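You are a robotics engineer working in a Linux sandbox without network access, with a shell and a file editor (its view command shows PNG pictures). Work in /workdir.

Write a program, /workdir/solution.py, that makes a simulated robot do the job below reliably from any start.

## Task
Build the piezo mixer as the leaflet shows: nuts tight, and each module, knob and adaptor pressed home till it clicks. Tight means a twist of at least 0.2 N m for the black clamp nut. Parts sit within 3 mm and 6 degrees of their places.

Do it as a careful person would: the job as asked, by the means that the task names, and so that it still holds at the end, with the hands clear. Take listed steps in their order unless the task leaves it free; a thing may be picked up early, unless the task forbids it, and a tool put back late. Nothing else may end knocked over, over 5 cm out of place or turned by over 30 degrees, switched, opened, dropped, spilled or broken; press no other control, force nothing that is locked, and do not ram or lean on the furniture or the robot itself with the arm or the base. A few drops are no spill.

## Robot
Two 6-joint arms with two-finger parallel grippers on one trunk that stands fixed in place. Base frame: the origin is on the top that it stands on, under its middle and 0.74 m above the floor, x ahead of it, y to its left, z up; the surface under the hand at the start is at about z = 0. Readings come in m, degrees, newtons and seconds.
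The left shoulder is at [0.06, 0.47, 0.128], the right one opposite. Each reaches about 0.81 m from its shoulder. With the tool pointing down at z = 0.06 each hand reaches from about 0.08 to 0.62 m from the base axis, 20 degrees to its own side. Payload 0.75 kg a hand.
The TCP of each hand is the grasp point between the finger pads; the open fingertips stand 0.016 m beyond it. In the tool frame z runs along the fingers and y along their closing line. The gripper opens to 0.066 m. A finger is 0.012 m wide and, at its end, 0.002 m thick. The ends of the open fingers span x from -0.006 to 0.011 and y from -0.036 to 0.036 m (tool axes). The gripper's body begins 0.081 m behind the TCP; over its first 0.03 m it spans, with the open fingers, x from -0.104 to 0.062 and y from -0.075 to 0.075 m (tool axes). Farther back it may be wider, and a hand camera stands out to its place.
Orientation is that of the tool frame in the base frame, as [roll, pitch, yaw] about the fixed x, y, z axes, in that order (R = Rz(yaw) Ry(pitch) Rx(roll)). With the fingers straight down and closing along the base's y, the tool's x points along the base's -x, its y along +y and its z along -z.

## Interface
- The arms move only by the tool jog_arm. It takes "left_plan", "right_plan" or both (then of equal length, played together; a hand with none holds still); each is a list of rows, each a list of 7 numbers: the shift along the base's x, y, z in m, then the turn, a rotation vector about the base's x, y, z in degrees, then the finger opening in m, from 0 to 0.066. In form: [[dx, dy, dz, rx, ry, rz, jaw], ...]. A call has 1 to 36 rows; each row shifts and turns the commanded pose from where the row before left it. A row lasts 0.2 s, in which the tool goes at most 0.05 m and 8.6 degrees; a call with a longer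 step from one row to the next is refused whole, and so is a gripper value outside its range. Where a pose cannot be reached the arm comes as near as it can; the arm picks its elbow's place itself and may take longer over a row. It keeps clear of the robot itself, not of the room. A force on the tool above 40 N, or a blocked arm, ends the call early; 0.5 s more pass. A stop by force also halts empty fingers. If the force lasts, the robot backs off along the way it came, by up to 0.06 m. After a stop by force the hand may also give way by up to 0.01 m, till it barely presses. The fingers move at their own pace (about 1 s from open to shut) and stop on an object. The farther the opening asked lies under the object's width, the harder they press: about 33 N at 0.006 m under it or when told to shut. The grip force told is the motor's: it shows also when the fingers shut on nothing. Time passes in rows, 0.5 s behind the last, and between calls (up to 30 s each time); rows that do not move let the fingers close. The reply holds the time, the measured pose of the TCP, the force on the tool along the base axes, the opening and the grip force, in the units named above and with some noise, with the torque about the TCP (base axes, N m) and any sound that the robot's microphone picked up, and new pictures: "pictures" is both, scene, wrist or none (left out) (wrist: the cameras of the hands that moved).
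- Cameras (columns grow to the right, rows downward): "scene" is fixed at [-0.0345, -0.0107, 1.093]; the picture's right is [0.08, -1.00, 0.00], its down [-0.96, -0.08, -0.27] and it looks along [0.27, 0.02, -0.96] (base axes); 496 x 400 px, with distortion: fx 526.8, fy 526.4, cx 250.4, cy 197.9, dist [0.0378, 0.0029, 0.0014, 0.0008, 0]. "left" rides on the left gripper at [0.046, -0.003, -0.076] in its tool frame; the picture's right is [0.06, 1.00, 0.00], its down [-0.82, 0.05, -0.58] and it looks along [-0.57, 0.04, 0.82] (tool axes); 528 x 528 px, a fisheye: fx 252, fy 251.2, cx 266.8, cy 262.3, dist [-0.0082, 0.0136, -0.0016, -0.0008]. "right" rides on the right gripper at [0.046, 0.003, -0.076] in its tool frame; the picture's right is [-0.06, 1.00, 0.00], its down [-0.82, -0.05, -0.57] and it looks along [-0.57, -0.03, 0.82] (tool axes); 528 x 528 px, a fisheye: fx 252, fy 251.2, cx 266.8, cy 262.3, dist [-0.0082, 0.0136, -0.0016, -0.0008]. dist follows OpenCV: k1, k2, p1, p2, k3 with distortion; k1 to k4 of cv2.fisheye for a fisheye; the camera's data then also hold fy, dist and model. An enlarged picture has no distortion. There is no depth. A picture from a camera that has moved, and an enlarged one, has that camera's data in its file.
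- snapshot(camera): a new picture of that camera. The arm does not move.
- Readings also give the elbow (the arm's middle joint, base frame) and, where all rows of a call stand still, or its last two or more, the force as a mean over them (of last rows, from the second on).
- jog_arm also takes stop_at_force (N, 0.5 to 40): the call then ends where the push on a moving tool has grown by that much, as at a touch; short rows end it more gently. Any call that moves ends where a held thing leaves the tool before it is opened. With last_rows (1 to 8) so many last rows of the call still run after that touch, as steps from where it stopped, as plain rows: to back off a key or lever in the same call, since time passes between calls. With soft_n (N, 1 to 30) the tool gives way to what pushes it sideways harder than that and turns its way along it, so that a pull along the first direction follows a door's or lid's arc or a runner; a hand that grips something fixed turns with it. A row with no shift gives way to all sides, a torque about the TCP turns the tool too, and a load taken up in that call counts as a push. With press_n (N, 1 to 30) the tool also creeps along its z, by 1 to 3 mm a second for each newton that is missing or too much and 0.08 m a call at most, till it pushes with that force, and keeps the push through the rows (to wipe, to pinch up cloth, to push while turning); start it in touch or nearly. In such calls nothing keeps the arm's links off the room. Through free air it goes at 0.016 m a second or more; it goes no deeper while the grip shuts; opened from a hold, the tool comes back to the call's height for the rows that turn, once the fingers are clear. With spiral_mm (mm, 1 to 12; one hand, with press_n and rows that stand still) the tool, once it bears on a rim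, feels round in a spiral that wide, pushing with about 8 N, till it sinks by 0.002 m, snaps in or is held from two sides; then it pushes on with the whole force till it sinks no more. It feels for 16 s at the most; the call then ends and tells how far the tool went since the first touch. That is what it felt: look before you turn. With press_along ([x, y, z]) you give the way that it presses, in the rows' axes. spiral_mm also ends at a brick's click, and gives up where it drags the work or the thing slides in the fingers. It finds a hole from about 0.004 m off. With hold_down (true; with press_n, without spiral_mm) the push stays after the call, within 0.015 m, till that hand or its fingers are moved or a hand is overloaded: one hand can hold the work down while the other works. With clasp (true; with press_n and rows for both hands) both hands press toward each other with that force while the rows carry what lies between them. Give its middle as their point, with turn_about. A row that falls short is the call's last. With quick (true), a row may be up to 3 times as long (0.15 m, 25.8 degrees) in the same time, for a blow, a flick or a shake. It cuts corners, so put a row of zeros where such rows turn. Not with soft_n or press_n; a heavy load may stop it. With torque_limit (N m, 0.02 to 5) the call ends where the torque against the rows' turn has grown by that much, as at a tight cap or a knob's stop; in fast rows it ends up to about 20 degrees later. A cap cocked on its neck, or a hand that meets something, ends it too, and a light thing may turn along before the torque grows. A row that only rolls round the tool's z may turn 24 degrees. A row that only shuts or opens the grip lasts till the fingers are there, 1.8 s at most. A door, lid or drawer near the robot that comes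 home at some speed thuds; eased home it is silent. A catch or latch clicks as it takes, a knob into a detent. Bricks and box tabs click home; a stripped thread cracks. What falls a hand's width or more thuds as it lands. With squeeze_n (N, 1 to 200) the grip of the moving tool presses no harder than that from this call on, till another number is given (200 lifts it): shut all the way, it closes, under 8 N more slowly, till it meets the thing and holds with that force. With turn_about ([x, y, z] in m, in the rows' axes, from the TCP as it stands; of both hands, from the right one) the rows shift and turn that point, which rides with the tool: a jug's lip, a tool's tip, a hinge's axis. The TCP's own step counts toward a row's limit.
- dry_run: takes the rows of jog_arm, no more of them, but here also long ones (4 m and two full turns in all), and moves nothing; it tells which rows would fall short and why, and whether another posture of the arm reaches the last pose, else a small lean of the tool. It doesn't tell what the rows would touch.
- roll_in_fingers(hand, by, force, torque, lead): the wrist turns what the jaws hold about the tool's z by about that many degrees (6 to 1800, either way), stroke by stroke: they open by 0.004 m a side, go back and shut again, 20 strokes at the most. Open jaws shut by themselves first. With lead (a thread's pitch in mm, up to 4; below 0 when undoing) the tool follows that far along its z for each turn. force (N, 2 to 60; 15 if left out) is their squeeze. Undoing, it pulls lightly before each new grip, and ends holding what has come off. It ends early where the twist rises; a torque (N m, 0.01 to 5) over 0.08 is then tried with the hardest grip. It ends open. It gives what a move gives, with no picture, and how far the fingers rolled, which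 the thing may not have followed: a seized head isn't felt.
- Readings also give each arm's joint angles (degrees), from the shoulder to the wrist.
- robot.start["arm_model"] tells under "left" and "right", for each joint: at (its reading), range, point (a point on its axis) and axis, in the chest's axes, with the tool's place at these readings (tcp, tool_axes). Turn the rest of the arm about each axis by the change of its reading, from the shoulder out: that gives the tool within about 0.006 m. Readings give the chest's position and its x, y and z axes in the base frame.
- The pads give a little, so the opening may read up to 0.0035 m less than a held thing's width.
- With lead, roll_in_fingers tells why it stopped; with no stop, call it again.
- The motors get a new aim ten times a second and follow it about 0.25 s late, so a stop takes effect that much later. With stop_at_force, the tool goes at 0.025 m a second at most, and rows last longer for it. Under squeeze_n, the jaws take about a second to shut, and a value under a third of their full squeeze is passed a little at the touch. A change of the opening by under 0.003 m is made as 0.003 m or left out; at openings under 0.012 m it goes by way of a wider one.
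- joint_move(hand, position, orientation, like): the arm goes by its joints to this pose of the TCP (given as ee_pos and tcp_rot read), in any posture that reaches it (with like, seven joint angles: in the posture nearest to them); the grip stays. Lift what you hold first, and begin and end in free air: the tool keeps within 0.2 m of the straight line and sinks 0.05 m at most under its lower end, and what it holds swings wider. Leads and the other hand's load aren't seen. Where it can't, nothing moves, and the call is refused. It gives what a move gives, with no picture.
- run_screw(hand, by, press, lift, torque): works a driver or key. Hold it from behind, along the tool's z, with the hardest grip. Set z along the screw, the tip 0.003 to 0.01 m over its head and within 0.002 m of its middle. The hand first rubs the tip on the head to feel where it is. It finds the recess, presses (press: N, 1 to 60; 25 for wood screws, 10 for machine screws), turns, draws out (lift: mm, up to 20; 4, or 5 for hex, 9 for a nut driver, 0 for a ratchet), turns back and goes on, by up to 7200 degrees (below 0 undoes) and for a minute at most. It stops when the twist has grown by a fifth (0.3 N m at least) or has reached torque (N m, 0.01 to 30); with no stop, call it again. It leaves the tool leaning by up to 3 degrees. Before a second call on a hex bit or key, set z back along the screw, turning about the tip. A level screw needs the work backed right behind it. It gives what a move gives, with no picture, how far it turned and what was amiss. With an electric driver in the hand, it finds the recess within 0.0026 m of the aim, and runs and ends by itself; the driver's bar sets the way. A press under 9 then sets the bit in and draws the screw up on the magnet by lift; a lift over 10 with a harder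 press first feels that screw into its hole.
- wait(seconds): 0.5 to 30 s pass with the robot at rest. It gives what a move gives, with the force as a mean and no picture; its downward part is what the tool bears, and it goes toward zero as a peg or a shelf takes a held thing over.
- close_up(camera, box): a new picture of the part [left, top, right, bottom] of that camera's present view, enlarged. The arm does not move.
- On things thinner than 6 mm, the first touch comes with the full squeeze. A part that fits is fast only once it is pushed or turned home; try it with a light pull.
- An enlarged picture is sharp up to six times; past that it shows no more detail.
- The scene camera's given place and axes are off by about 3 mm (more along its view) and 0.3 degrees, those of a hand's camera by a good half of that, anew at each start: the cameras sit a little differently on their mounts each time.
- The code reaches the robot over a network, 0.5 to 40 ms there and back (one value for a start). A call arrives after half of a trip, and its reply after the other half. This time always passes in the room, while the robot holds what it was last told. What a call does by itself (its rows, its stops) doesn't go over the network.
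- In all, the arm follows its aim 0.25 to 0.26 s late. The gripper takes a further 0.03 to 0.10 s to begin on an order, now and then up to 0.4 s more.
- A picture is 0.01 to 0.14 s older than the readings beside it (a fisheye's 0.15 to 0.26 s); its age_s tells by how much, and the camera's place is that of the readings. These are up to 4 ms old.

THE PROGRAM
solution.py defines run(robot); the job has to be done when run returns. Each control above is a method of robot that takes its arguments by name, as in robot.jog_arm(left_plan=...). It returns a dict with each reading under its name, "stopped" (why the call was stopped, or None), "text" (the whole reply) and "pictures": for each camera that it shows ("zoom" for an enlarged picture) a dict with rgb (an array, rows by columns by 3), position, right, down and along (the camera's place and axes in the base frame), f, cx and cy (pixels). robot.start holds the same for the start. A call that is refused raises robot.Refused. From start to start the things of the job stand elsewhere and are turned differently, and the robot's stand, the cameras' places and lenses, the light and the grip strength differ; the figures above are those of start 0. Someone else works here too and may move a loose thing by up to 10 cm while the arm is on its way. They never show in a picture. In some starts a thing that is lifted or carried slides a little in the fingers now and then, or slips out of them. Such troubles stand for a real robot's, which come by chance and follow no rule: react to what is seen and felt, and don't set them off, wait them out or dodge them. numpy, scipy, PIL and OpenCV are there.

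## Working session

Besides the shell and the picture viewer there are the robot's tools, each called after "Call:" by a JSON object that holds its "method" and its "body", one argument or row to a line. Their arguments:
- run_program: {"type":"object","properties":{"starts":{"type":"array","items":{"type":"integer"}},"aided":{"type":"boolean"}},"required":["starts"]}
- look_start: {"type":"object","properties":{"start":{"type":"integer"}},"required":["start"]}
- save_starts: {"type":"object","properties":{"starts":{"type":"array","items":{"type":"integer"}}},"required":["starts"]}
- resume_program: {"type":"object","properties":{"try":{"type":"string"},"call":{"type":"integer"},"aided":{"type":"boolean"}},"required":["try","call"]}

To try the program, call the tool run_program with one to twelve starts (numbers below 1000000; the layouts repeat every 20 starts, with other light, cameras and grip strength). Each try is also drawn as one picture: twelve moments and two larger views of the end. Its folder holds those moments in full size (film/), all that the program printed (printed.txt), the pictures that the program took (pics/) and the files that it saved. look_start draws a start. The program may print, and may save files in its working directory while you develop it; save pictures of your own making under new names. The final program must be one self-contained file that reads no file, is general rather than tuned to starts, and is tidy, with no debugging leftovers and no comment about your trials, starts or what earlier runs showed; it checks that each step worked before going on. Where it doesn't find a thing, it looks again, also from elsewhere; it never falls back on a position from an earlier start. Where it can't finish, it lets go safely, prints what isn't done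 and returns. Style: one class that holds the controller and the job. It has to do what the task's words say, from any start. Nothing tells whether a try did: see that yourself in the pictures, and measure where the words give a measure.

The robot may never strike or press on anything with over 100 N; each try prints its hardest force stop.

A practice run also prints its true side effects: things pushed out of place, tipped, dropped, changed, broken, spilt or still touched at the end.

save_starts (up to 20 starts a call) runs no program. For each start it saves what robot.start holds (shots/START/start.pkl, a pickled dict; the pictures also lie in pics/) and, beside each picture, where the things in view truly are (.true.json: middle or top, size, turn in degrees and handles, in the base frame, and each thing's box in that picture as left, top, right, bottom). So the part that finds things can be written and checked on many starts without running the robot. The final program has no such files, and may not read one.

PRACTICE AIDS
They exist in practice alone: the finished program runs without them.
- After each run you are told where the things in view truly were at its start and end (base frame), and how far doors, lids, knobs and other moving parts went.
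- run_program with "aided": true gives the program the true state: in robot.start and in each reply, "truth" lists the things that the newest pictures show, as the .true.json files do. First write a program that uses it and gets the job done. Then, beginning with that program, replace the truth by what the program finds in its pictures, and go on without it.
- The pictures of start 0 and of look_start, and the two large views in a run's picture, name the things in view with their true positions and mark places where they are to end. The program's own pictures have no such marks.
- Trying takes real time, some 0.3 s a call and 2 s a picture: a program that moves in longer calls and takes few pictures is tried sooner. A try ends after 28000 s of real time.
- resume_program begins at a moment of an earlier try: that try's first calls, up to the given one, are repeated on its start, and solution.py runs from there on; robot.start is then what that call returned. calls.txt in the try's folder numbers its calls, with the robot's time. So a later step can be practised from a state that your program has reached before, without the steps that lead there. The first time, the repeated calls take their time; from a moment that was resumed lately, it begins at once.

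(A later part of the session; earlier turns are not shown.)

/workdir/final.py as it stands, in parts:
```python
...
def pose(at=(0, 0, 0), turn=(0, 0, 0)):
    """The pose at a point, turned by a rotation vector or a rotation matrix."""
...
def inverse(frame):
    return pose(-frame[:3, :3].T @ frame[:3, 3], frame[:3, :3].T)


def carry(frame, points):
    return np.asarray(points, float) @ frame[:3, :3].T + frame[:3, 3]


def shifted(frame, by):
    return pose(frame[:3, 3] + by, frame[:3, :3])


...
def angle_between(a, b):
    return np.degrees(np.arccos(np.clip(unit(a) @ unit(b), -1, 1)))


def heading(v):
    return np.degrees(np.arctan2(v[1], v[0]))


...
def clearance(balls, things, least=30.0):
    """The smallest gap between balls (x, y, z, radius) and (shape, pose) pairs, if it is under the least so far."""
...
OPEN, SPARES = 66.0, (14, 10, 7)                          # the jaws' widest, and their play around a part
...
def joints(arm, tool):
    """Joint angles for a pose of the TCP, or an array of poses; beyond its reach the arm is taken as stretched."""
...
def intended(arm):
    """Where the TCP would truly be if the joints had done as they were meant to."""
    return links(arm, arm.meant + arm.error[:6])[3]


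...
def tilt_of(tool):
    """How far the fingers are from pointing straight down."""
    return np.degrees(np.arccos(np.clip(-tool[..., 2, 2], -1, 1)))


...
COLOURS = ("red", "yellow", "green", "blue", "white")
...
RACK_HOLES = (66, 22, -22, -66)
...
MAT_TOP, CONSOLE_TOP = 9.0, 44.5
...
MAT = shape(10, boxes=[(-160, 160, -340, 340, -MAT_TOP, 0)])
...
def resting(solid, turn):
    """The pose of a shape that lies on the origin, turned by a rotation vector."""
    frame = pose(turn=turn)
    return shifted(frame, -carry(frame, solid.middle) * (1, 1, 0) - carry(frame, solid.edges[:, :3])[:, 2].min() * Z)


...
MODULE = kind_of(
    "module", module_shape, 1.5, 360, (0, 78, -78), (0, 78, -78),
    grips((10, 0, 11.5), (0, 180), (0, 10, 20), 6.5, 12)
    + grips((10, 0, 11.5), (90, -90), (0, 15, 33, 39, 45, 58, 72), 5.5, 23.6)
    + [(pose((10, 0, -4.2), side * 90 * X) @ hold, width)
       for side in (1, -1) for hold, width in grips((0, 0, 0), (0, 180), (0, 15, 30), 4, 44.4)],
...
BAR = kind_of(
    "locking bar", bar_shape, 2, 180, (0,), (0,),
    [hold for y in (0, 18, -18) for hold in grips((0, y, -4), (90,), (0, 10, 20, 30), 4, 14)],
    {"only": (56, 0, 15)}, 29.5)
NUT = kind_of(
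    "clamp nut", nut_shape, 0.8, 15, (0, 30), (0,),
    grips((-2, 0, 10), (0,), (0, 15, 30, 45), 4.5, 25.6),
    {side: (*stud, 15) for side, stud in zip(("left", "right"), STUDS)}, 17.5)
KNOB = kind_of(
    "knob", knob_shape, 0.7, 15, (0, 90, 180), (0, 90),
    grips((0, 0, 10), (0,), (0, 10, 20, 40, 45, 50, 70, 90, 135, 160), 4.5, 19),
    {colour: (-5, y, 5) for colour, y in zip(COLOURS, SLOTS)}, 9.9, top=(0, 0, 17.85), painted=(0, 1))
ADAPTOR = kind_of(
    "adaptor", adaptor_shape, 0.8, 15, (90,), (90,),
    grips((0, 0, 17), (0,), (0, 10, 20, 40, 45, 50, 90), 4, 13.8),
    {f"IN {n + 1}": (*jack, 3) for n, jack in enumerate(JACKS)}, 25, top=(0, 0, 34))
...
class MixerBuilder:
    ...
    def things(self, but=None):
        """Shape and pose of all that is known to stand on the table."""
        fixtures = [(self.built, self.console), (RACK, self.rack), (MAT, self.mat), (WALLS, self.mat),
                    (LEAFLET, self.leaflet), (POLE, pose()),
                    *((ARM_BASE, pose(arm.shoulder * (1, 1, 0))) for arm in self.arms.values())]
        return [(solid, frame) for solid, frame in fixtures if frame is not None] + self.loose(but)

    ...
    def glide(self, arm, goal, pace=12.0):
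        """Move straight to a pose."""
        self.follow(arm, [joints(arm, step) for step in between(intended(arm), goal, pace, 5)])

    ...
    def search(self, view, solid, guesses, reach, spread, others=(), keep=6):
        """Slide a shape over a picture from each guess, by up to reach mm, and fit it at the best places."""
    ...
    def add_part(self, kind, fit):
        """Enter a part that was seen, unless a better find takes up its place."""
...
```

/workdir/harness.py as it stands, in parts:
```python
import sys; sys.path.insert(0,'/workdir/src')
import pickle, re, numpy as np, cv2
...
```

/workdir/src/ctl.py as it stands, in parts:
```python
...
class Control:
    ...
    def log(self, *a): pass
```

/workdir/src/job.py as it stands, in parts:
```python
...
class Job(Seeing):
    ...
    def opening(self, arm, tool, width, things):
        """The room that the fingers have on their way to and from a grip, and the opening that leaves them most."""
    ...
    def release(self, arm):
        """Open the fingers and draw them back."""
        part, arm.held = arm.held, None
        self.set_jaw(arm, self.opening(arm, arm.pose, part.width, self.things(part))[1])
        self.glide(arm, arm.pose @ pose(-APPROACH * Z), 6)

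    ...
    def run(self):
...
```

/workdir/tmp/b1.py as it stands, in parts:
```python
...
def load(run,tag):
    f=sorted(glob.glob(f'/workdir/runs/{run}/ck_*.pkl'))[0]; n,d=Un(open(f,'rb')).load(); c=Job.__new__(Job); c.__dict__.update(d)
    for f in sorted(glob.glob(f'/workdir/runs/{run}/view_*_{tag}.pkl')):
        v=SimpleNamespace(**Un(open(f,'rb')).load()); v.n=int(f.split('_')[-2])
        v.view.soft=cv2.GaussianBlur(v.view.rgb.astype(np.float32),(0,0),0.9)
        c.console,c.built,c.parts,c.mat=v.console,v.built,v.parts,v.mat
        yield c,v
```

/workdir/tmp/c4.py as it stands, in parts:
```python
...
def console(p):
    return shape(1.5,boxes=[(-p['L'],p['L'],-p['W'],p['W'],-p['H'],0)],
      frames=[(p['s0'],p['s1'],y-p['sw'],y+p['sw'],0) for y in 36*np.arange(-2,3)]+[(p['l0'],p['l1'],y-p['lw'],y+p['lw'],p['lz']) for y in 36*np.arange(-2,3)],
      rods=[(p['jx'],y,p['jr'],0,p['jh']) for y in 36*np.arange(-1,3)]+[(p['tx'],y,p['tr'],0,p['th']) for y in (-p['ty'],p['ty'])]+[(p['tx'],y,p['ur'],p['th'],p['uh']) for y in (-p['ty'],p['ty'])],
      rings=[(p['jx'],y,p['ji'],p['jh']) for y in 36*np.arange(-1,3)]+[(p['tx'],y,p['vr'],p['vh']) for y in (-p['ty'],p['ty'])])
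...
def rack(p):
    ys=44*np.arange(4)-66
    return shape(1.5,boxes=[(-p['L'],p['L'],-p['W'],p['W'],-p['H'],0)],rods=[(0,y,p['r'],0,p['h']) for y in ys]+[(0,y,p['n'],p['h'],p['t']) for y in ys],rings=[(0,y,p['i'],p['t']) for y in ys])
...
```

View /workdir/tmp/m.png

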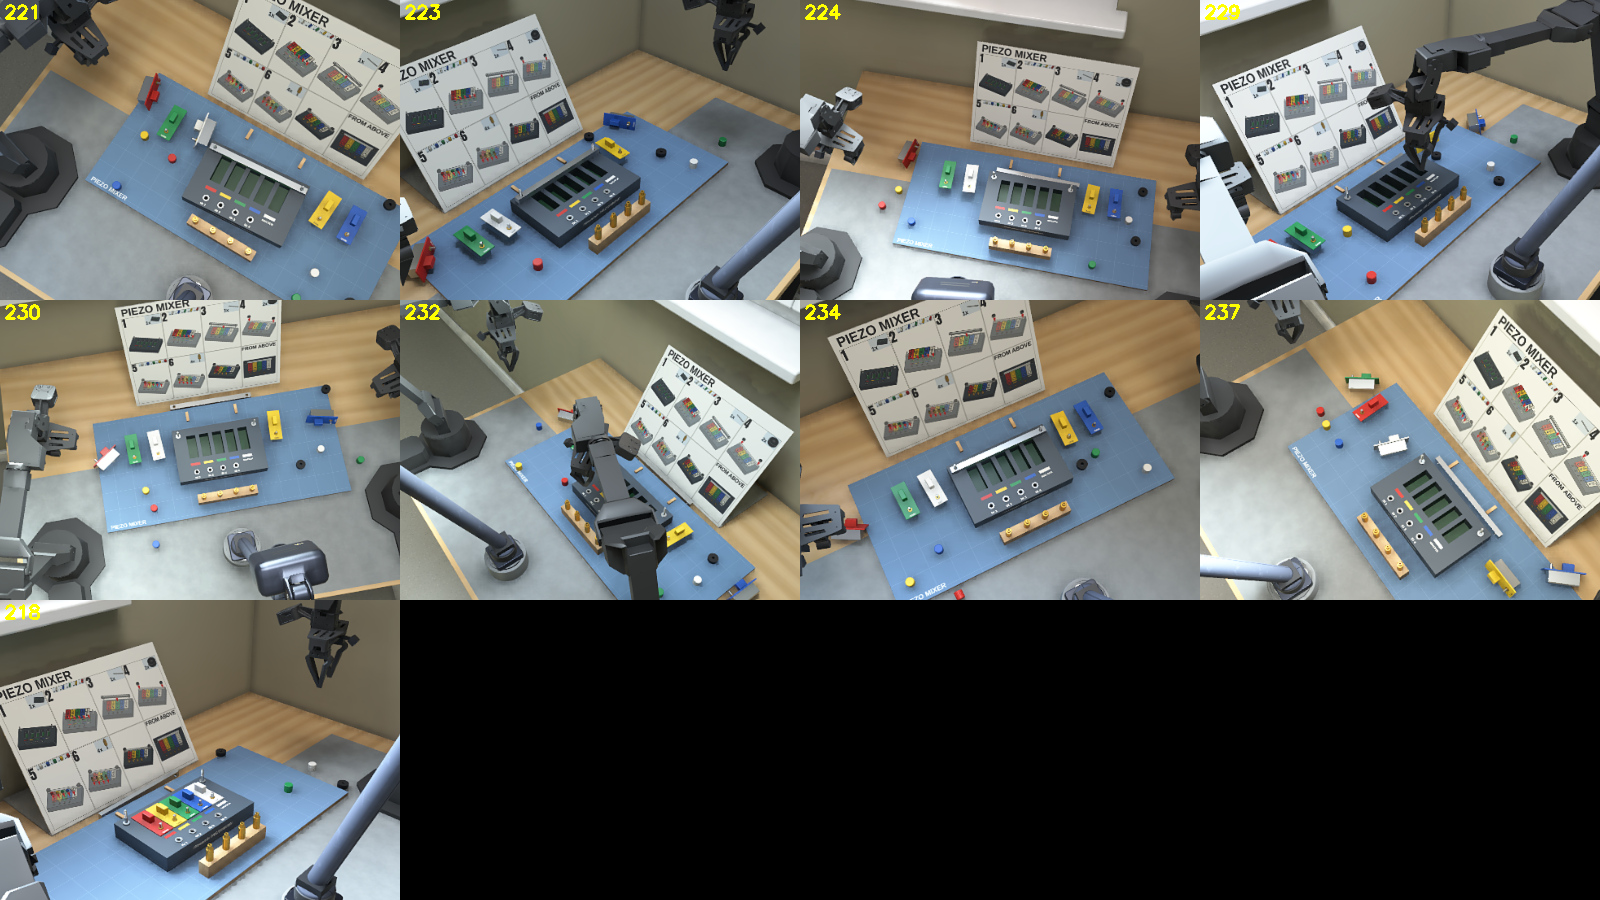

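```bash
cd /workdir && for r in 038 039 040 043 044 046 047 048; do n=$(ls -d runs/${r}_* 2>/dev/null | wc -l); echo "== $r ($n runs)"; for d in runs/${r}_*; do f=$d/log.txt; [ -f $f ] || f=$d/printed.txt; grep -h "^Trying" $f | sed 's/left\|right/X/g' | cut -c14-75 | sort -u; done | sort | uniq -c | sort -rn | grep "slipped\|not where\|to be found\|get at"; done
```

```text
== 038 (12 runs)
      2  the module is not where it had been.
      2  the clamp nut slipped out of the X hand.
      2  the adaptor is not where it had been.
      1  the module slipped out of the X hand.
      1  the locking bar slipped out of the X hand.
      1  the clamp nut is not where it had been.
      1  no module is to be found.
      1  no hand can get at a locking bar.
== 039 (12 runs)
      3  the clamp nut is not where it had been.
      2  the module slipped out of the X hand.
      1  the module is not where it had been.
== 040 (1 runs)
== 043 (12 runs)
      3  the knob is not where it had been.
      3  the clamp nut is not where it had been.
      2  the module slipped out of the X hand.
      1  the module is not where it had been.
== 044 (12 runs)
      3  the module is not where it had been.
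      1  the module slipped out of the X hand.
      1  the knob is not where it had been.
      1  the clamp nut slipped out of the X hand.
      1  the adaptor slipped out of the X hand.
== 046 (12 runs)
      2  the module slipped out of the X hand.
      1  the module is not where it had been.
      1  the locking bar slipped out of the X hand.
      1  the knob is not where it had been.
      1  the clamp nut is not where it had been.
== 047 (12 runs)
      3  the module slipped out of the X hand.
      2  the module is not where it had been.
== 048 (12 runs)
      2  the module is not where it had been.
      2  the knob is not where it had been.
      1  the clamp nut is not where it had been.
```

```bash
cd /workdir && ls shots/0 shots/0/pics 2>/dev/null | head; python - <<'EOF'
import json,glob
f=sorted(glob.glob('/workdir/shots/0/**/*scene*.true.json',recursive=True))[0]
d=json.load(open(f)); print(type(d), json.dumps(d)[:900])
EOF
cat src/arm.py | sed -n 1,138p
```

```text
shots/0:
pics
start.pkl

shots/0/pics:
000_left.json
000_left.png
000_left.true.json
000_right.json
000_right.png
<class 'dict'> {"time_s": 0.0, "things": [{"name": "locking bar", "centre": [0.448, 0.01, 0.021], "size": [0.236, 0.014, 0.012], "yaw": -90.0, "tilt": 0, "foot_top_z": [0.015, 0.027], "box": [202, 105, 310, 121]}, {"name": "red module", "centre": [0.4, 0.361, 0.023], "size": [0.034, 0.085, 0.045], "yaw": 120.0, "tilt": 72, "foot_top_z": [-0.007, 0.053], "box": [75, 110, 112, 137]}, {"name": "yellow module", "centre": [0.37, -0.155, 0.032], "size": [0.034, 0.085, 0.045], "yaw": -94.0, "tilt": 0, "foot_top_z": [0.009, 0.054], "box": [319, 130, 341, 169]}, {"name": "green module", "centre": [0.383, 0.23, 0.025], "size": [0.034, 0.085, 0.045], "yaw": -93.0, "tilt": 78, "foot_top_z":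 [0.004, 0.046], "box": [141, 111, 165, 152]}, {"name": "blue module", "centre": [0.376, -0.214, 0.025], "size": [0.034, 0.085, 0.045], "yaw": -83.0, "tilt": 78, "foot_top_z": [0.004, 0.046], "box": [346, 130, 370, 173]}, {"name
from geo import *
#--
# ---------------------------------------------------------------- arms

STIFFNESS = np.array([3.15, 4.9, 6.9, 1.09, 3.4, 0.6])     # N m for each degree that a joint is held back
FINEST = np.array([0.08, 0.2, 0.12, 0.15, 0.15, 0.2])      # joint steps too small to be worth turning back for
RUN_UP = np.array([0.3, -0.7, -0.8, -0.6, 1.2, 0.4])       # joint steps back to where a fine move sets out from
STRIDE = np.array([2, 2, 1.5, 1, 1, 1]) / 6.5              # rows of a call for each degree of a joint
OPEN, SPARES = 66.0, (14, 10, 7)                          # the jaws' widest, and their play around a part
PLAY = (4, 0.7, 4, 0.5, 8, 0.5)                           # how a held part may shift and turn along the tool's axes
APPROACH, LIFT = 45.0, 50.0                               # a part is neared along the fingers and lifted straight up


def read_pose(reply, side):
    turn = Rotation.from_euler("xyz", reply[side + "_tcp_rot"], degrees=True).as_matrix()
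    return pose(1000 * np.array(reply[side + "_ee_pos"]), turn)


def arm_of(start, side):
    """The build and the state of one arm."""
    model = start["arm_model"][side]
    points = 1000 * np.array(model["point"])
    upper, ranges = points[3] - points[1], np.delete(np.array(model["range"]), 2, axis=0)
    lens = view_of(start["pictures"][side])
    read = read_pose(start, side)
    out = np.cross(model["axis"][1], Z)
    arm = SimpleNamespace(
        side=side, sign=1 if side == "left" else -1,
        shoulder=points[1] + 1000 * np.array(start["chest position"]),
        lengths=np.linalg.norm([upper, points[5] - points[3], 1000 * np.array(model["tcp"]) - points[5]], axis=1),
        crook=np.degrees(np.arctan2(upper @ out, upper[2])) - model["at"][1],
        low=np.maximum(ranges[:, 0] + 6, [-180, -180, 20, -120, 18, -180]), high=ranges[:, 1] - 6,
        lens=lens, mount=inverse(read) @ lens.pose,
        error=np.zeros(12), fixes=[], read=read, pose=read,
        jaw=OPEN, gap=OPEN, force=np.zeros(3), twist=0.0, held=None, hold=None, parked=False)
    rebase(arm)
    return arm


def rebase(arm):
    """Take the commanded pose to be the one that holds the arm where it is."""
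    arm.aim, arm.meant, arm.way, arm.bias = arm.read, joints(arm, arm.read), np.zeros(6), np.zeros(6)
    arm.bias = shortfall(command(arm), arm.read)


def links(arm, q):
    """The frames at the shoulder, the elbow, the wrist and the TCP for joint angles q."""
    shoulder = pose(arm.shoulder, q[0] * Z)
    elbow = shoulder @ pose(turn=(q[1] + arm.crook) * Y) @ pose(arm.lengths[0] * Z, (q[2] - arm.crook) * Y)
    wrist = elbow @ pose(arm.lengths[1] * Z, q[3] * Z)
    return shoulder, elbow, wrist, wrist @ pose(turn=q[4] * Y) @ pose(arm.lengths[2] * Z, q[5] * Z)


def joints(arm, tool):
    """Joint angles for a pose of the TCP, or an array of poses; beyond its reach the arm is taken as stretched."""
    upper, fore, hand = arm.lengths
    x, y, z = np.moveaxis(tool[..., :3, 3] - hand * tool[..., :3, 2] - arm.shoulder, -1, 0)
    swing = np.arctan2(y, x)
    bend = np.arccos(np.clip((x * x + y * y + z * z - upper ** 2 - fore ** 2) / (2 * upper * fore), -1, 1))
    lean = np.arctan2(np.hypot(x, y), z) - np.arctan2(fore * np.sin(bend), upper + fore * np.cos(bend))
    tx, ty, up = np.moveaxis(tool[..., :3, :3], (-2, -1), (0, 1))
    out, side = np.cos(swing) * tx + np.sin(swing) * ty, np.cos(swing) * ty - np.sin(swing) * tx
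    down = np.cos(lean + bend) * out - np.sin(lean + bend) * up
    ahead = np.sin(lean + bend) * out + np.cos(lean + bend) * up
    wrist = np.arctan2(side[2], down[2]), np.arccos(np.clip(ahead[2], -1, 1)), np.arctan2(ahead[1], -ahead[0])
    return np.degrees(np.stack([swing, lean, bend, *wrist], axis=-1)) + arm.crook * np.array([0, -1, 1, 0, 0, 0])


def command(arm, lead=0):
    """The commanded pose under which the soft joints come to the angles that they are meant to have.

    They sag under the arm's weight, and friction holds each one back from the way that it last went.
    """
    upper, fore = np.sin(np.radians(arm.meant[1] + np.array([arm.crook, arm.meant[2]])))
    weight = upper + 0.55 * fore
    sag = np.array([0, 0.2 + 1.05 * weight, 0.7 * fore - 0.3, 0, 0, 0])
    friction = np.array([0.15, 0.48 + 0.62 * weight, 0.4, 0.13, 0.16, 0.13])
    return shifted(links(arm, arm.meant - sag + arm.way * friction + lead)[3] @ pose(turn=arm.bias[3:]), arm.bias[:3])


def shortfall(have, want):
    """What a pose lacks of another: a shift along the base's axes and a turn about its own."""
    return np.r_[(want - have)[:3, 3], offset(have, want)[3:]]


def intended(arm):
    """Where the TCP would truly be if the joints had done as they were meant to."""
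    return links(arm, arm.meant + arm.error[:6])[3]


def leverage(arm, q, point):
    """The joints' torques (N m) for each newton along x, y and z at a point that rides with the tool."""
    local = carry(inverse(links(arm, q)[3]), point)
    return np.array([carry(links(arm, q + nudge)[3], local) - point for nudge in 0.01 * np.eye(6)]) / np.radians(10)


def true_pose(arm, read, error):
    return links(arm, joints(arm, read) + error[:6])[3]


def true_camera(arm, read, camera, error):
    """Where a hand's camera truly is, given the joints' offsets and the error of its mount."""
    return true_pose(arm, read, error) @ pose(error[6:9], error[9:]) @ inverse(read) @ camera


def slack(arm, tool):
    """How far, in degrees, the joints stay inside their working range at a pose; negative if out of it."""
    q = joints(arm, tool)
    return np.minimum(q - arm.low, arm.high - q).min(axis=-1)


def tilt_of(tool):
    """How far the fingers are from pointing straight down."""
    return np.degrees(np.arccos(np.clip(-tool[..., 2, 2], -1, 1)))


def strain(arm, tools):
    """How awkward it is to work at each of some poses, coming and going included; infinite if out of reach."""
    least = np.min([slack(arm, t) for t in (tools, tools @ pose(-APPROACH * Z), pose(LIFT * Z) @ tools)], axis=0)
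    cost = (np.maximum(15 - least, 0) / 5) ** 2 + (tilt_of(tools) / 40) ** 2 + (joints(arm, tools)[..., 5] / 150) ** 2
    return np.where((least > 1) & (tilt_of(tools) < 56) & (np.abs(tools[..., 2, 1]) < 0.7), cost, np.inf)


def cramp_of(room):
    """How awkward it is to work with so little room."""
    return np.where(room > -10, (np.maximum(7 - room, 0) / 2.5) ** 2 + 25 * np.maximum(-room, 0), np.inf)


def hand_pose(at, yaw=0.0, lean=0.0):
    """Fingers down at a point. At yaw 0 they close along y; lean turns them about their closing line."""
    return pose(at, yaw * Z) @ pose(turn=(180 + lean) * Y)


def between(start, end, pace, swing):
    """Poses on the straight way from one to another, at most a pace and a swing apart."""
    way = shortfall(start, end)
    count = int(max(np.linalg.norm(way[:3]) / pace, np.linalg.norm(way[3:]) / swing)) + 1
    return [shifted(start @ pose(turn=t * way[3:]), t * way[:3]) for t in np.arange(1, count + 1) / count]
```

```bash
cd /workdir && cat > tmp/lay.py <<'EOF'
import json,glob,numpy as np
def layout(n):
    T={}
    for f in sorted(glob.glob(f'/workdir/shots/{n}/pics/*.true.json')):
        for t in json.load(open(f))['things']:
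            key=(t['name'],tuple(np.round(np.array(t['centre'][:2])/0.01)) if 'nut' in t['name'] or 'adaptor' in t['name'] else 0)
            T.setdefault(key,t)
    return list(T.values())
if __name__=='__main__':
    import cv2
    im=np.full((800,1300,3),255,np.uint8); S=1.2
    P=lambda x,y:(int(650-y*S),int(420-x*S))
    cv2.rectangle(im,P(75,122),P(-75,-122),(0,0,0),1); cv2.rectangle(im,P(150,340),P(-170,-340),(200,150,0),1); cv2.line(im,P(165,210),P(165,-210),(0,0,0),2)
    col={'red':(0,0,255),'yel':(0,200,220),'gre':(0,160,0),'blu':(255,0,0),'whi':(150,150,150),'bla':(0,0,0)}
    cs=[]
    for n in range(20):
        L=layout(n); bar=next(t for t in L if t['name']=='locking bar'); c=1000*np.array(bar['centre'][:2])-(124,0); cs.append(tuple(np.round(c)))
        for t in L:
            x,y=1000*np.array(t['centre'][:2])-c; k=col.get(t['name'][:3])
            if k is None: continue
            if 'module' in t['name']:
                a=np.radians(t['yaw']+90); d=20*np.array([np.cos(a),np.sin(a)])
                cv2.line(im,P(x-d[0],y-d[1]),P(x+d[0],y+d[1]),k,3 if t['tilt']>30 else 1)
            elif 'knob' in t['name']: cv2.circle(im,P(x,y),6,k,-1 if t['tilt']>30 else 1)
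            else: cv2.circle(im,P(x,y),10,k,2 if t['tilt']>10 else 1)
    print(cs)
    cv2.imwrite('/workdir/tmp/m.png',im)
EOF
python tmp/lay.py
```

```text
[(np.float64(324.0), np.float64(10.0)), (np.float64(274.0), np.float64(10.0)), (np.float64(324.0), np.float64(-40.0)), (np.float64(374.0), np.float64(-40.0)), (np.float64(324.0), np.float64(-40.0)), (np.float64(324.0), np.float64(-40.0)), (np.float64(374.0), np.float64(10.0)), (np.float64(374.0), np.float64(10.0)), (np.float64(324.0), np.float64(-40.0)), (np.float64(324.0), np.float64(-40.0)), (np.float64(274.0), np.float64(10.0)), (np.float64(324.0), np.float64(-40.0)), (np.float64(324.0), np.float64(-40.0)), (np.float64(324.0), np.float64(-40.0)), (np.float64(324.0), np.float64(10.0)), (np.float64(274.0), np.float64(10.0)), (np.float64(324.0), np.float64(10.0)), (np.float64(324.0), np.float64(-40.0)), (np.float64(324.0), np.float64(-40.0)), (np.float64(274.0), np.float64(10.0))]
```

View /workdir/tmp/m.png

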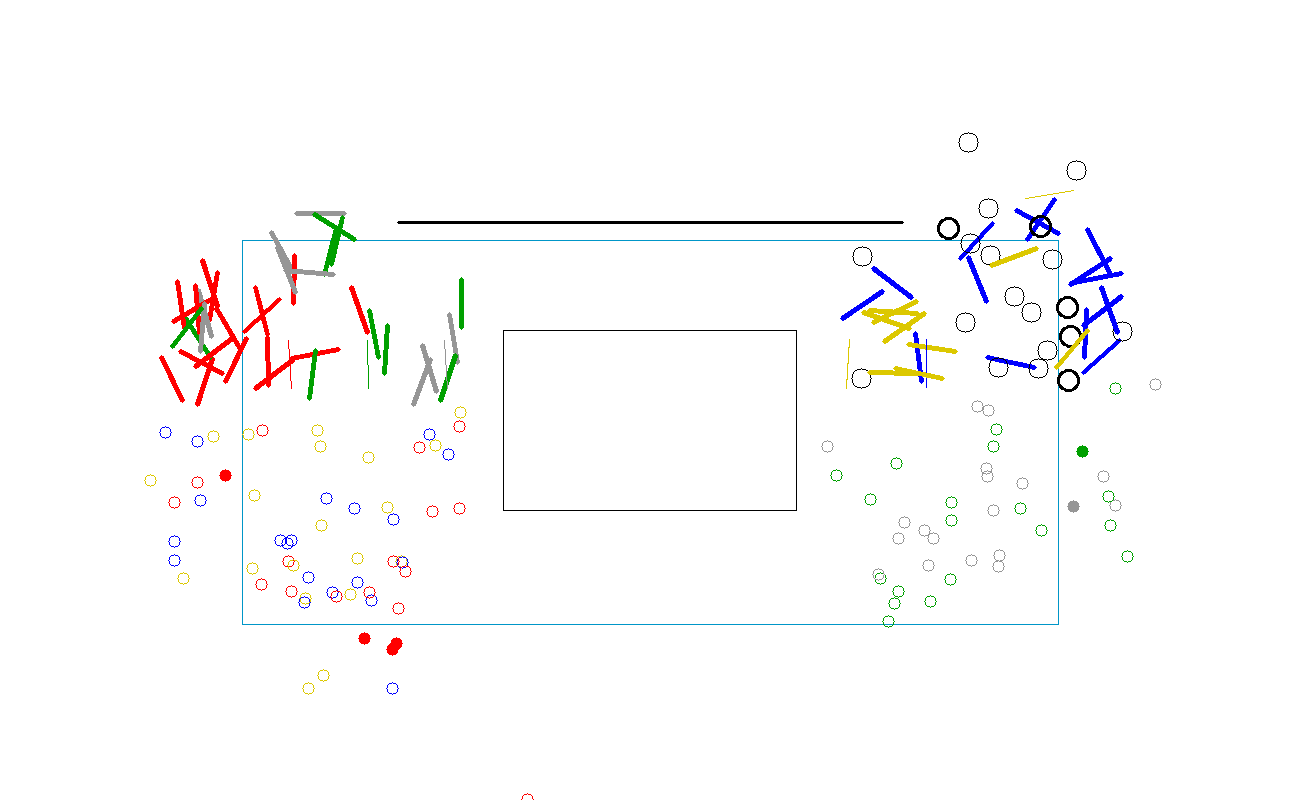

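```bash
cd /workdir && nproc && free -g | head -2 && sed -n '/^def shape/,/^def cast/p' src/geo.py | head -90; sed -n '/^def clearance/,/^def /p' src/geo.py; cat runs/048_start40[0-3]/printed.txt | head; grep -h -A17 "^console" runs/047_start372/log.txt | head -20
```

```text
2
               total        used        free      shared  buff/cache   available
Mem:               3           0           3           0           0           3
def shape(step, boxes=(), rods=(), frames=(), rings=()):
    """A solid of boxes (x0, x1, y0, y1, z0, z1) and upright rods (x, y, radius, z0, z1).

    Its edges, and the frames and rings drawn on it, are sampled as points with tangents.
    """
    edges = [frame_points(*frame, step) for frame in frames] + [ring_points(*ring, step) for ring in rings]
    for x0, x1, y0, y1, z0, z1 in boxes:
        edges += [frame_points(x0, x1, y0, y1, z, step) for z in (z0, z1)]
        edges += [line_points((x, y, z0), (x, y, z1), step) for x in (x0, x1) for y in (y0, y1)]
    for x, y, radius, z0, z1 in rods:
        edges += [ring_points(x, y, radius, z, step) for z in (z0, z1)]
    return solid_of(step, np.array(boxes, float).reshape(-1, 3, 2), list(rods), np.vstack(edges))


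def solid_of(step, boxes, rods, edges):
    low, high = edges[:, :3].min(axis=0), edges[:, :3].max(axis=0)
    return SimpleNamespace(step=step, boxes=boxes, rods=rods, edges=edges,
                           low=low, high=high, middle=(low + high) / 2, radius=np.linalg.norm(high - low) / 2)


def moved(solid, by):
    rods = [rod + np.array([by[0], by[1], 0, by[2], by[2]]) for rod in solid.rods]
    return solid_of(solid.step, solid.boxes + by[:, None], rods, solid.edges + np.r_[by, 0, 0, 0])


def joined(first, second):
    return solid_of(first.step, np.vstack([first.boxes, second.boxes]), first.rods + second.rods,
                    np.vstack([first.edges, second.edges]))


def distance(solid, points):
    """How far each point, given in a shape's frame, lies outside it; negative inside."""
    beyond = [np.abs(points - box.mean(axis=1)) - (box[:, 1] - box[:, 0]) / 2 for box in solid.boxes]
    beyond += [np.column_stack([np.hypot(points[:, 0] - x, points[:, 1] - y) - radius,
                                np.abs(points[:, 2] - (z0 + z1) / 2) - (z1 - z0) / 2])
               for x, y, radius, z0, z1 in solid.rods]
    return np.min([np.linalg.norm(np.maximum(b, 0), axis=1) + np.minimum(b.max(axis=1), 0) for b in beyond], axis=0)


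def clearance(balls, things, least=30.0):
    """The smallest gap between balls (x, y, z, radius) and (shape, pose) pairs, if it is under the least so far."""
    for solid, frame in things:
        points = (balls[:, :3] - frame[:3, 3]) @ frame[:3, :3]
        near = np.maximum(solid.low - points, points - solid.high).max(axis=1) - balls[:, 3] < max(least, 0)
        if near.any():
            least = min(least, (distance(solid, points[near]) - balls[near, 3]).min())
    return least


def cast(solid, eye, directions, shrink=0.0):
def clearance(balls, things, least=30.0):
    """The smallest gap between balls (x, y, z, radius) and (shape, pose) pairs, if it is under the least so far."""
    for solid, frame in things:
        points = (balls[:, :3] - frame[:3, 3]) @ frame[:3, :3]
        near = np.maximum(solid.low - points, points - solid.high).max(axis=1) - balls[:, 3] < max(least, 0)
        if near.any():
            least = min(least, (distance(solid, points[near]) - balls[near, 3]).min())
    return least


def cast(solid, eye, directions, shrink=0.0):
The mixer is built.
Trying again: the locking bar did not go down on its studs.
The mixer is built.
The mixer is built.
Trying again: the knob is not where it had been.
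The mixer is built.
console [327.2 -41.6  44.6] tilt 0 yaw 0
   adaptor [201.8  24.5  38.6] tilt 0 yaw 0 0 [0. 0. 0. 0.]
   adaptor [201.9 -19.5  38.6] tilt 0 yaw 0 0 [0. 0. 0. 0.]
   adaptor [202.1 -63.5  38.5] tilt 0 yaw 0 0 [0. 0. 0. 0.]
   adaptor [ 202.2 -107.5   38.5] tilt 0 yaw 0 0 [0. 0. 0. 0.]
   locking bar [451.  -40.7  26.8] tilt 0 yaw -0 277 [0. 0. 0. 0.]
   yellow module [ 372.3 -206.8   34.5] tilt 0 yaw -4 368 [0.   0.89 0.   0.  ]
   green knob [ 243.  -293.2    8.4] tilt 1 yaw 0 110 [0.   0.   0.65 0.  ]
   white knob [ 334.8 -323.6    7.9] tilt 1 yaw 0 88 [0.   0.02 0.   0.  ]
   clamp nut [ 243.9 -449.7   -1.8] tilt 2 yaw -0 123 [0. 0. 0. 0.]
   blue module [ 398.2 -401.4   14.6] tilt 79 yaw -1 319 [0.   0.   0.   0.74]
   clamp nut [ 407.6 -304.8    7.8] tilt 2 yaw -0 137 [0. 0. 0. 0.]
   yellow knob [176.6 245.1   8.9] tilt 1 yaw -0 110 [0.   0.38 0.   0.  ]
   blue knob [316.6 362.3   0.8] tilt 1 yaw -0 157 [0.   0.   0.   0.68]
   green module [371.8 193.1  35.1] tilt 0 yaw 2 240 [0.   0.   0.87 0.  ]
   red knob [252.2 117.2   9.3] tilt 1 yaw 0 117 [0.85 0.   0.   0.  ]
   white module [371.8 128.6  35.9] tilt 0 yaw 4 305 [0.   0.   0.   0.06]
   red module [420.4 341.   17.8] tilt 78 yaw -59 351 [1.02 0.   0.   0.  ]
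```

```bash
cd /workdir && cat > tmp/synth.py <<'EOF'
"""planning-only simulation on synthetic layouts"""
import sys,re,glob,pickle,time,os
os.environ['OMP_NUM_THREADS']='1'; os.environ['OPENBLAS_NUM_THREADS']='1'
sys.path[:0]=['/workdir/src','/workdir']
from job import *
START=pickle.load(open('/workdir/shots/0/start.pkl','rb'))
def pool():
    P={}
    for f in sorted(glob.glob('/workdir/runs/04[467]_*/log.txt')):
        n=int(f.split('start')[1].split('/')[0])%20; t=open(f).read()
        m=re.search(r'^console \[\s*(\S+)\s+(\S+).*\n((?:   .*\n)+)',t,re.M)
        c=np.array([float(m.group(1)),float(m.group(2))]); L=[]
        for l in m.group(3).split('\n'):
            g=re.match(r'\s+(.*?) \[\s*(\S+)\s+(\S+)\s+(\S+)\s*\] tilt (\d+)',l)
            if g and 'adaptor' not in l and 'bar' not in l: L.append((g.group(1),np.array([float(g.group(2)),float(g.group(3))])-c,int(g.group(5))))
        P[n]=L
    return P
POOL=pool()
class S(Job):
    def __init__(s,seed):
        Job.__init__(s,SimpleNamespace(start=START)); r=s.rng=np.random.default_rng(seed); s.notes=[]; s.moves=0; s.rooms=[]
        cx,cy=r.choice([274,324,374]),r.choice([10,-40])
        s.console=pose((cx,cy,CONSOLE_TOP)); s.mat=s.console@pose((-10,0,MAT_TOP-CONSOLE_TOP))
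        s.leaflet=s.mat@pose((r.uniform(175,190),r.uniform(-20,20),-MAT_TOP),25*Y); s.rack=s.console@pose((-125,0,-7.5))
        for y in RACK_HOLES: s.add_part(ADAPTOR,SimpleNamespace(pose=s.rack@pose(y*Y),score=0))
        s.add_part(BAR,SimpleNamespace(pose=s.console@pose((124,0,-17.5)),score=1))
        for name,kind in [(c+' module',MODULE) for c in COLOURS]+[(c+' knob',KNOB) for c in COLOURS]+[('clamp nut',NUT)]*2:
            C=[e for L in POOL.values() for e in L if e[0]==name]
            for _ in range(300):
                _,xy,tilt=C[r.integers(len(C))]
                if kind is MODULE and tilt<10: F=pose((cx+xy[0],cy+xy[1],0),r.normal(0,4)*Z); rest=resting(kind.shape,0*X)
                else:
                    F=pose((*(np.array([cx,cy])+xy+r.normal(0,22,2)),0),r.uniform(0,360)*Z)
                    t=r.choice([78,-78,0],p=[.47,.47,.06]) if kind is MODULE else r.choice([0,90,180],p=[.85,.13,.02]) if kind is KNOB else 0
                    rest=resting(kind.shape,t*X)
                F=F@rest; pts=carry(F,kind.rough.edges[:,:3]); loc=carry(inverse(s.mat),pts)
                on=(np.abs(loc[:,0])<160)&(np.abs(loc[:,1])<340)
                if on.any() and on.mean()<0.7 and kind is not MODULE: continue
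                if on.any(): F=shifted(F,MAT_TOP*Z); pts=pts+MAT_TOP*Z
                if clearance(np.column_stack([pts,np.zeros(len(pts))]),[t for t in s.things() if t[0] is not MAT])<GAP: continue
                p=s.add_part(kind,SimpleNamespace(pose=F,score=1)); p.name=name; p.home=F
                if kind.painted and name.split()[0]!='white': p.tint=np.eye(4)[COLOURS.index(name.split()[0])]
                break
            else: raise RuntimeError(name)
    def send(s,arm,aims,swing=0,**o):
        arm.aim=aims[-1]; arm.pose=arm.read=intended(arm)
        if arm.held: arm.held.pose=arm.pose@inverse(arm.hold)
        return False
    def follow(s,arm,path): arm.meant=np.clip(path[-1],arm.low-5,arm.high+5); s.send(arm,[arm.aim])
    def settle(s,arm,goal,*a): s.glide(arm,goal,100)
    def learn(s,*a): pass
    def set_jaw(s,arm,o,**k): arm.jaw=float(np.clip(o,0,OPEN)); arm.gap=arm.jaw or s.w
    def choose(s,kind):
        m,p=Job.choose(s,kind); s.w=m.width; s.moves+=1; s.cur=p
        room=s.opening(m.arm,p.pose@m.hold,m.width,s.things(p))[0]
        if room<0.5 or m.cost>60: s.notes.append(f'tight {getattr(p,"name",kind.name)} room {room:.1f} cost {m.cost:.0f} at {np.round((p.pose-s.console)[:2,3])} tilt {angle_between(p.pose[:3,2],Z):.0f}')
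        return m,p
    def hunt(s,kind): s.parts+=s.lost; s.lost=[]
    lost=[]
    def lose(s,p): Job.lose(s,p); s.lost=s.lost+[p]; s.notes.append(f'LOST {getattr(p,"name",p.kind.name)} at {np.round((p.pose-s.console)[:2,3])} tilt {angle_between(p.pose[:3,2],Z):.0f} yaw {heading(p.pose[:3,0]):.0f}')
    def details(s,*a): return [None]
    def fit_near(s,v,p): return SimpleNamespace(pose=p.pose,share=1)
    def note_colour(s,*a): pass
    def check_console(s,*a): pass
    def check_hold(s,arm): return 0
    def set_down(s,arm,depth): s.glide(arm,shifted(arm.pose,-12*Z),100); s.release(arm)
    def enter(s,arm,move): s.glide(arm,move.goal@arm.hold,100)
    def tighten(s,arm): return True
    def lay(s,*a): pass
    def click_in(s,arm,part,way): part.fast=True
    def inspect(s,*a): return True
    def survey(s): pass
GAP=6
if __name__=='__main__':
    import io,contextlib
    for seed in range(int(sys.argv[1]),int(sys.argv[2])):
        t=time.time(); s=S(seed); b=io.StringIO()
        with contextlib.redirect_stdout(b): s.run()
        out=[l for l in b.getvalue().split('\n') if l and 'is built' not in l]
        import collections
        print(seed,np.round(s.console[:2,3]),'moves',s.moves,f'{time.time()-t:.0f}s',dict(collections.Counter(out)) or '',list(dict.fromkeys(s.notes)) or '',flush=True)
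EOF
timeout 300 python tmp/synth.py 0 4
```

```text
0 [374. -40.] moves 25 61s  
1 [324. -40.] moves 24 64s  ['tight red knob room 0.9 cost 68 at [-142.  229.] tilt 180']
2 [374.  10.] moves 24 49s  
3 [374.  10.] moves 20 39s  
```

```bash
cd /workdir; rm -rf tmp/src_syn && cp -r src tmp/src_syn && sed -i "s#'/workdir/src'#os.environ.get('SRC','/workdir/src')#" tmp/synth.py && (SRC=/workdir/tmp/src_syn python tmp/synth.py 4 50 > tmp/syn_a.txt 2>&1 & SRC=/workdir/tmp/src_syn python tmp/synth.py 50 96 > tmp/syn_b.txt 2>&1 & wait); echo done
```

```text
Still running in the background as job /tmp/bash_jobs.1000/ad10d725035e (pid 14889).
```

```bash
cd /workdir && sleep 560; cat tmp/syn_a.txt tmp/syn_b.txt | grep -v "s  $" | cut -c1-420; cat tmp/syn_?.txt | wc -l
```

```text
4 [374. -40.] moves 25 72s {'Trying again: the right hand has no free way.': 3} ['tight yellow knob room 0.0 cost 38 at [-55. 356.] tilt 90']
5 [374. -40.] moves 25 69s {'Trying again: the left hand has no free way.': 1} 
6 [324. -40.] moves 27 73s {'Trying again: the right hand has no free way.': 1} 
13 [374. -40.] moves 25 46s {'Trying again: the left hand has no free way.': 1} 
21 [274. -40.] moves 23 44s {'Trying again: the left hand has no free way.': 1} 
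52 [374. -40.] moves 23 60s {'Trying again: the left hand has no free way.': 1} ['tight white knob room 0.9 cost 68 at [-122. -291.] tilt 180']
53 [374.  10.] moves 23 59s  ['tight yellow knob room 0.9 cost 68 at [-36. 276.] tilt 180']
57 [274. -40.] moves 24 81s  ['tight yellow module room -0.4 cost 45 at [  67. -332.] tilt 78']
60 [274.  10.] moves 21 55s {'Trying again: the left hand has no free way.': 2} 
61 [324.  10.] moves 22 64s  ['tight green knob room 0.4 cost 45 at [-148. -242.] tilt 90']
62 [324. -40.] moves 28 106s  ['tight blue knob room 1.3 cost 62 at [-106.  436.] tilt 90']
63 [324. -40.] moves 27 107s  ['tight blue knob room 0.9 cost 99 at [-143.  385.] tilt 180']
65 [274.  10.] moves 26 65s {'Trying again: the left hand has no free way.': 1, 'Trying again: the right hand has no free way.': 2} 
66 [374. -40.] moves 24 54s {'Trying again: the left hand has no free way.': 1} 
37
```

```bash
cd /workdir; cat tmp/syn_a.txt tmp/syn_b.txt | grep -v "s  $" | awk '$1>21 && $1<50 || $1>66' | sed 's/Trying again: //g' | cut -c1-420; cat tmp/syn_?.txt | wc -l
```

```text
27 [274. -40.] moves 25 80s  ['tight yellow knob room 0.9 cost 68 at [-136.  297.] tilt 180']
29 [374.  10.] moves 26 55s  ['tight white knob room -0.3 cost 48 at [-101. -169.] tilt 90']
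45 [374. -40.] moves 26 65s  ['tight white knob room 0.9 cost 68 at [  25. -264.] tilt 180']
72 [374. -40.] moves 21 40s {'the left hand has no free way.': 1} 
75 [324.  10.] moves 24 69s {'the left hand has no free way.': 1, 'the right hand has no free way.': 1} ['tight red knob room 0.9 cost 68 at [-154.  222.] tilt 180']
94 [274.  10.] moves 22 53s {'the left hand has no free way.': 4} 
92
```

```bash
cd /workdir && cat > tmp/synth2.py <<'EOF'
from synth import *
import io,contextlib
class Done(Exception): pass
class S2(S):
    n=0
    def route(s,arm,goal):
        try: return S.route(s,arm,goal)
        except Setback as e:
            things=s.things(arm.held)
            names=['built','rack','mat','walls','leaflet','pole','baseL','baseR']+[getattr(p,'name',p.kind.name) for p in s.parts if p is not arm.held]
            def who(t):
                r=[s.room(arm,t,[th]) for th in things]; i=int(np.argmin(r)); return f'{np.round(t[:3,3])} tilt {tilt_of(t):.0f} q {np.round(joints(arm,t))} room {r[i]:.0f} {names[i]}'
            print('  ',s.seed,arm.side,'held',arm.held and arm.held.kind.name,'\n     from',who(arm.pose),'\n     to  ',who(goal),file=sys.stderr,flush=True)
            s.n+=1
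            if s.n>=1: raise Done()
            raise
for seed in map(int,sys.argv[1:]):
    s=S2(seed); s.seed=seed
    try:
        with contextlib.redirect_stdout(io.StringIO()): s.run()
    except Done: pass
EOF
cd tmp && (python synth2.py 4 5 6 13 21 52 2>a.txt & python synth2.py 60 65 66 72 75 94 2>b.txt & wait); cat a.txt b.txt
```

```text
   4 right held None 
     from [ 430. -146.  126.] tilt 0 q [41. 28. 69.  0. 83.  1.] room 30 built 
     to   [ 621. -335.   66.] tilt 0 q [ 14.  54.  34.   0.  92. -36.] room 12 leaflet
   5 left held None 
     from [143. -61.  86.] tilt 33 q [-86.  22.  94.  24.  36. -42.] room 9 pole 
     to   [158. -87.  93.] tilt 0 q [-80.  49.  38.   0.  93. -20.] room 30 built
   6 right held module 
     from [  82. -199.   75.] tilt 45 q [106.  13. 117. -29.  87. -32.] room 30 built 
     to   [108. 136.  98.] tilt 33 q [84. 33. 73.  5. 41. -8.] room 27 pole
   13 left held None 
     from [143. -61.  86.] tilt 33 q [-86.  22.  94.  24.  36. -42.] room 9 pole 
     to   [158. -87.  93.] tilt 0 q [-80.  49.  38.  -0.  93. -20.] room 30 built
   21 left held module 
     from [188. 214.  84.] tilt 45 q [-88. -17. 151.  67.  41.  70.] room 30 built 
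     to   [  59. -152.   98.] tilt 33 q [-84.  39.  62. -23.  54.  46.] room 21 pole
   52 left held None 
     from [143. -61.  86.] tilt 33 q [-86.  22.  94.  24.  36. -42.] room 9 pole 
     to   [158. -87.  93.] tilt 0 q [-80.  49.  38.   0.  93. -20.] room 30 built
   60 left held module 
     from [ 23. 186.  75.] tilt 45 q [-114.   18.  109.   24.   92.   28.] room 30 built 
     to   [  43. -162.   98.] tilt 33 q [-86.  41.  58. -22.  55.  43.] room 18 pole
   65 left held module 
     from [414. 376.  86.] tilt 33 q [ -9.  27.  85. -11.  99. -18.] room 30 built 
     to   [  60. -170.   97.] tilt 45 q [-82.  39.  68. -40.  42.  60.] room 30 built
   66 left held None 
     from [143. -61.  86.] tilt 33 q [-86.  22.  94.  24.  36. -42.] room 9 pole 
     to   [158. -87.  93.] tilt 0 q [-80.  49.  38.   0.  93. -20.] room 30 built
   72 left held None 
     from [143. -61.  86.] tilt 33 q [-86.  22.  94.  24.  36. -42.] room 9 pole 
     to   [158. -87.  93.] tilt 0 q [-80.  49.  38.  -0.  93. -20.] room 30 built
   75 left held module 
     from [ 74. 181.  75.] tilt 45 q [-114.    7.  126.   42.   74.   45.] room 30 built 
     to   [ 108. -166.   98.] tilt 33 q [-85.  39.  62.  -4.  46.   7.] room 29 pole
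   94 left held module 
     from [ 25. 181.  76.] tilt 39 q [-119.    7.  121.   35.   76.   45.] room 30 built 
     to   [ 161. -210.  107.] tilt 39 q [-80.  49.  45.  -9.  48.  14.] room 30 built
```

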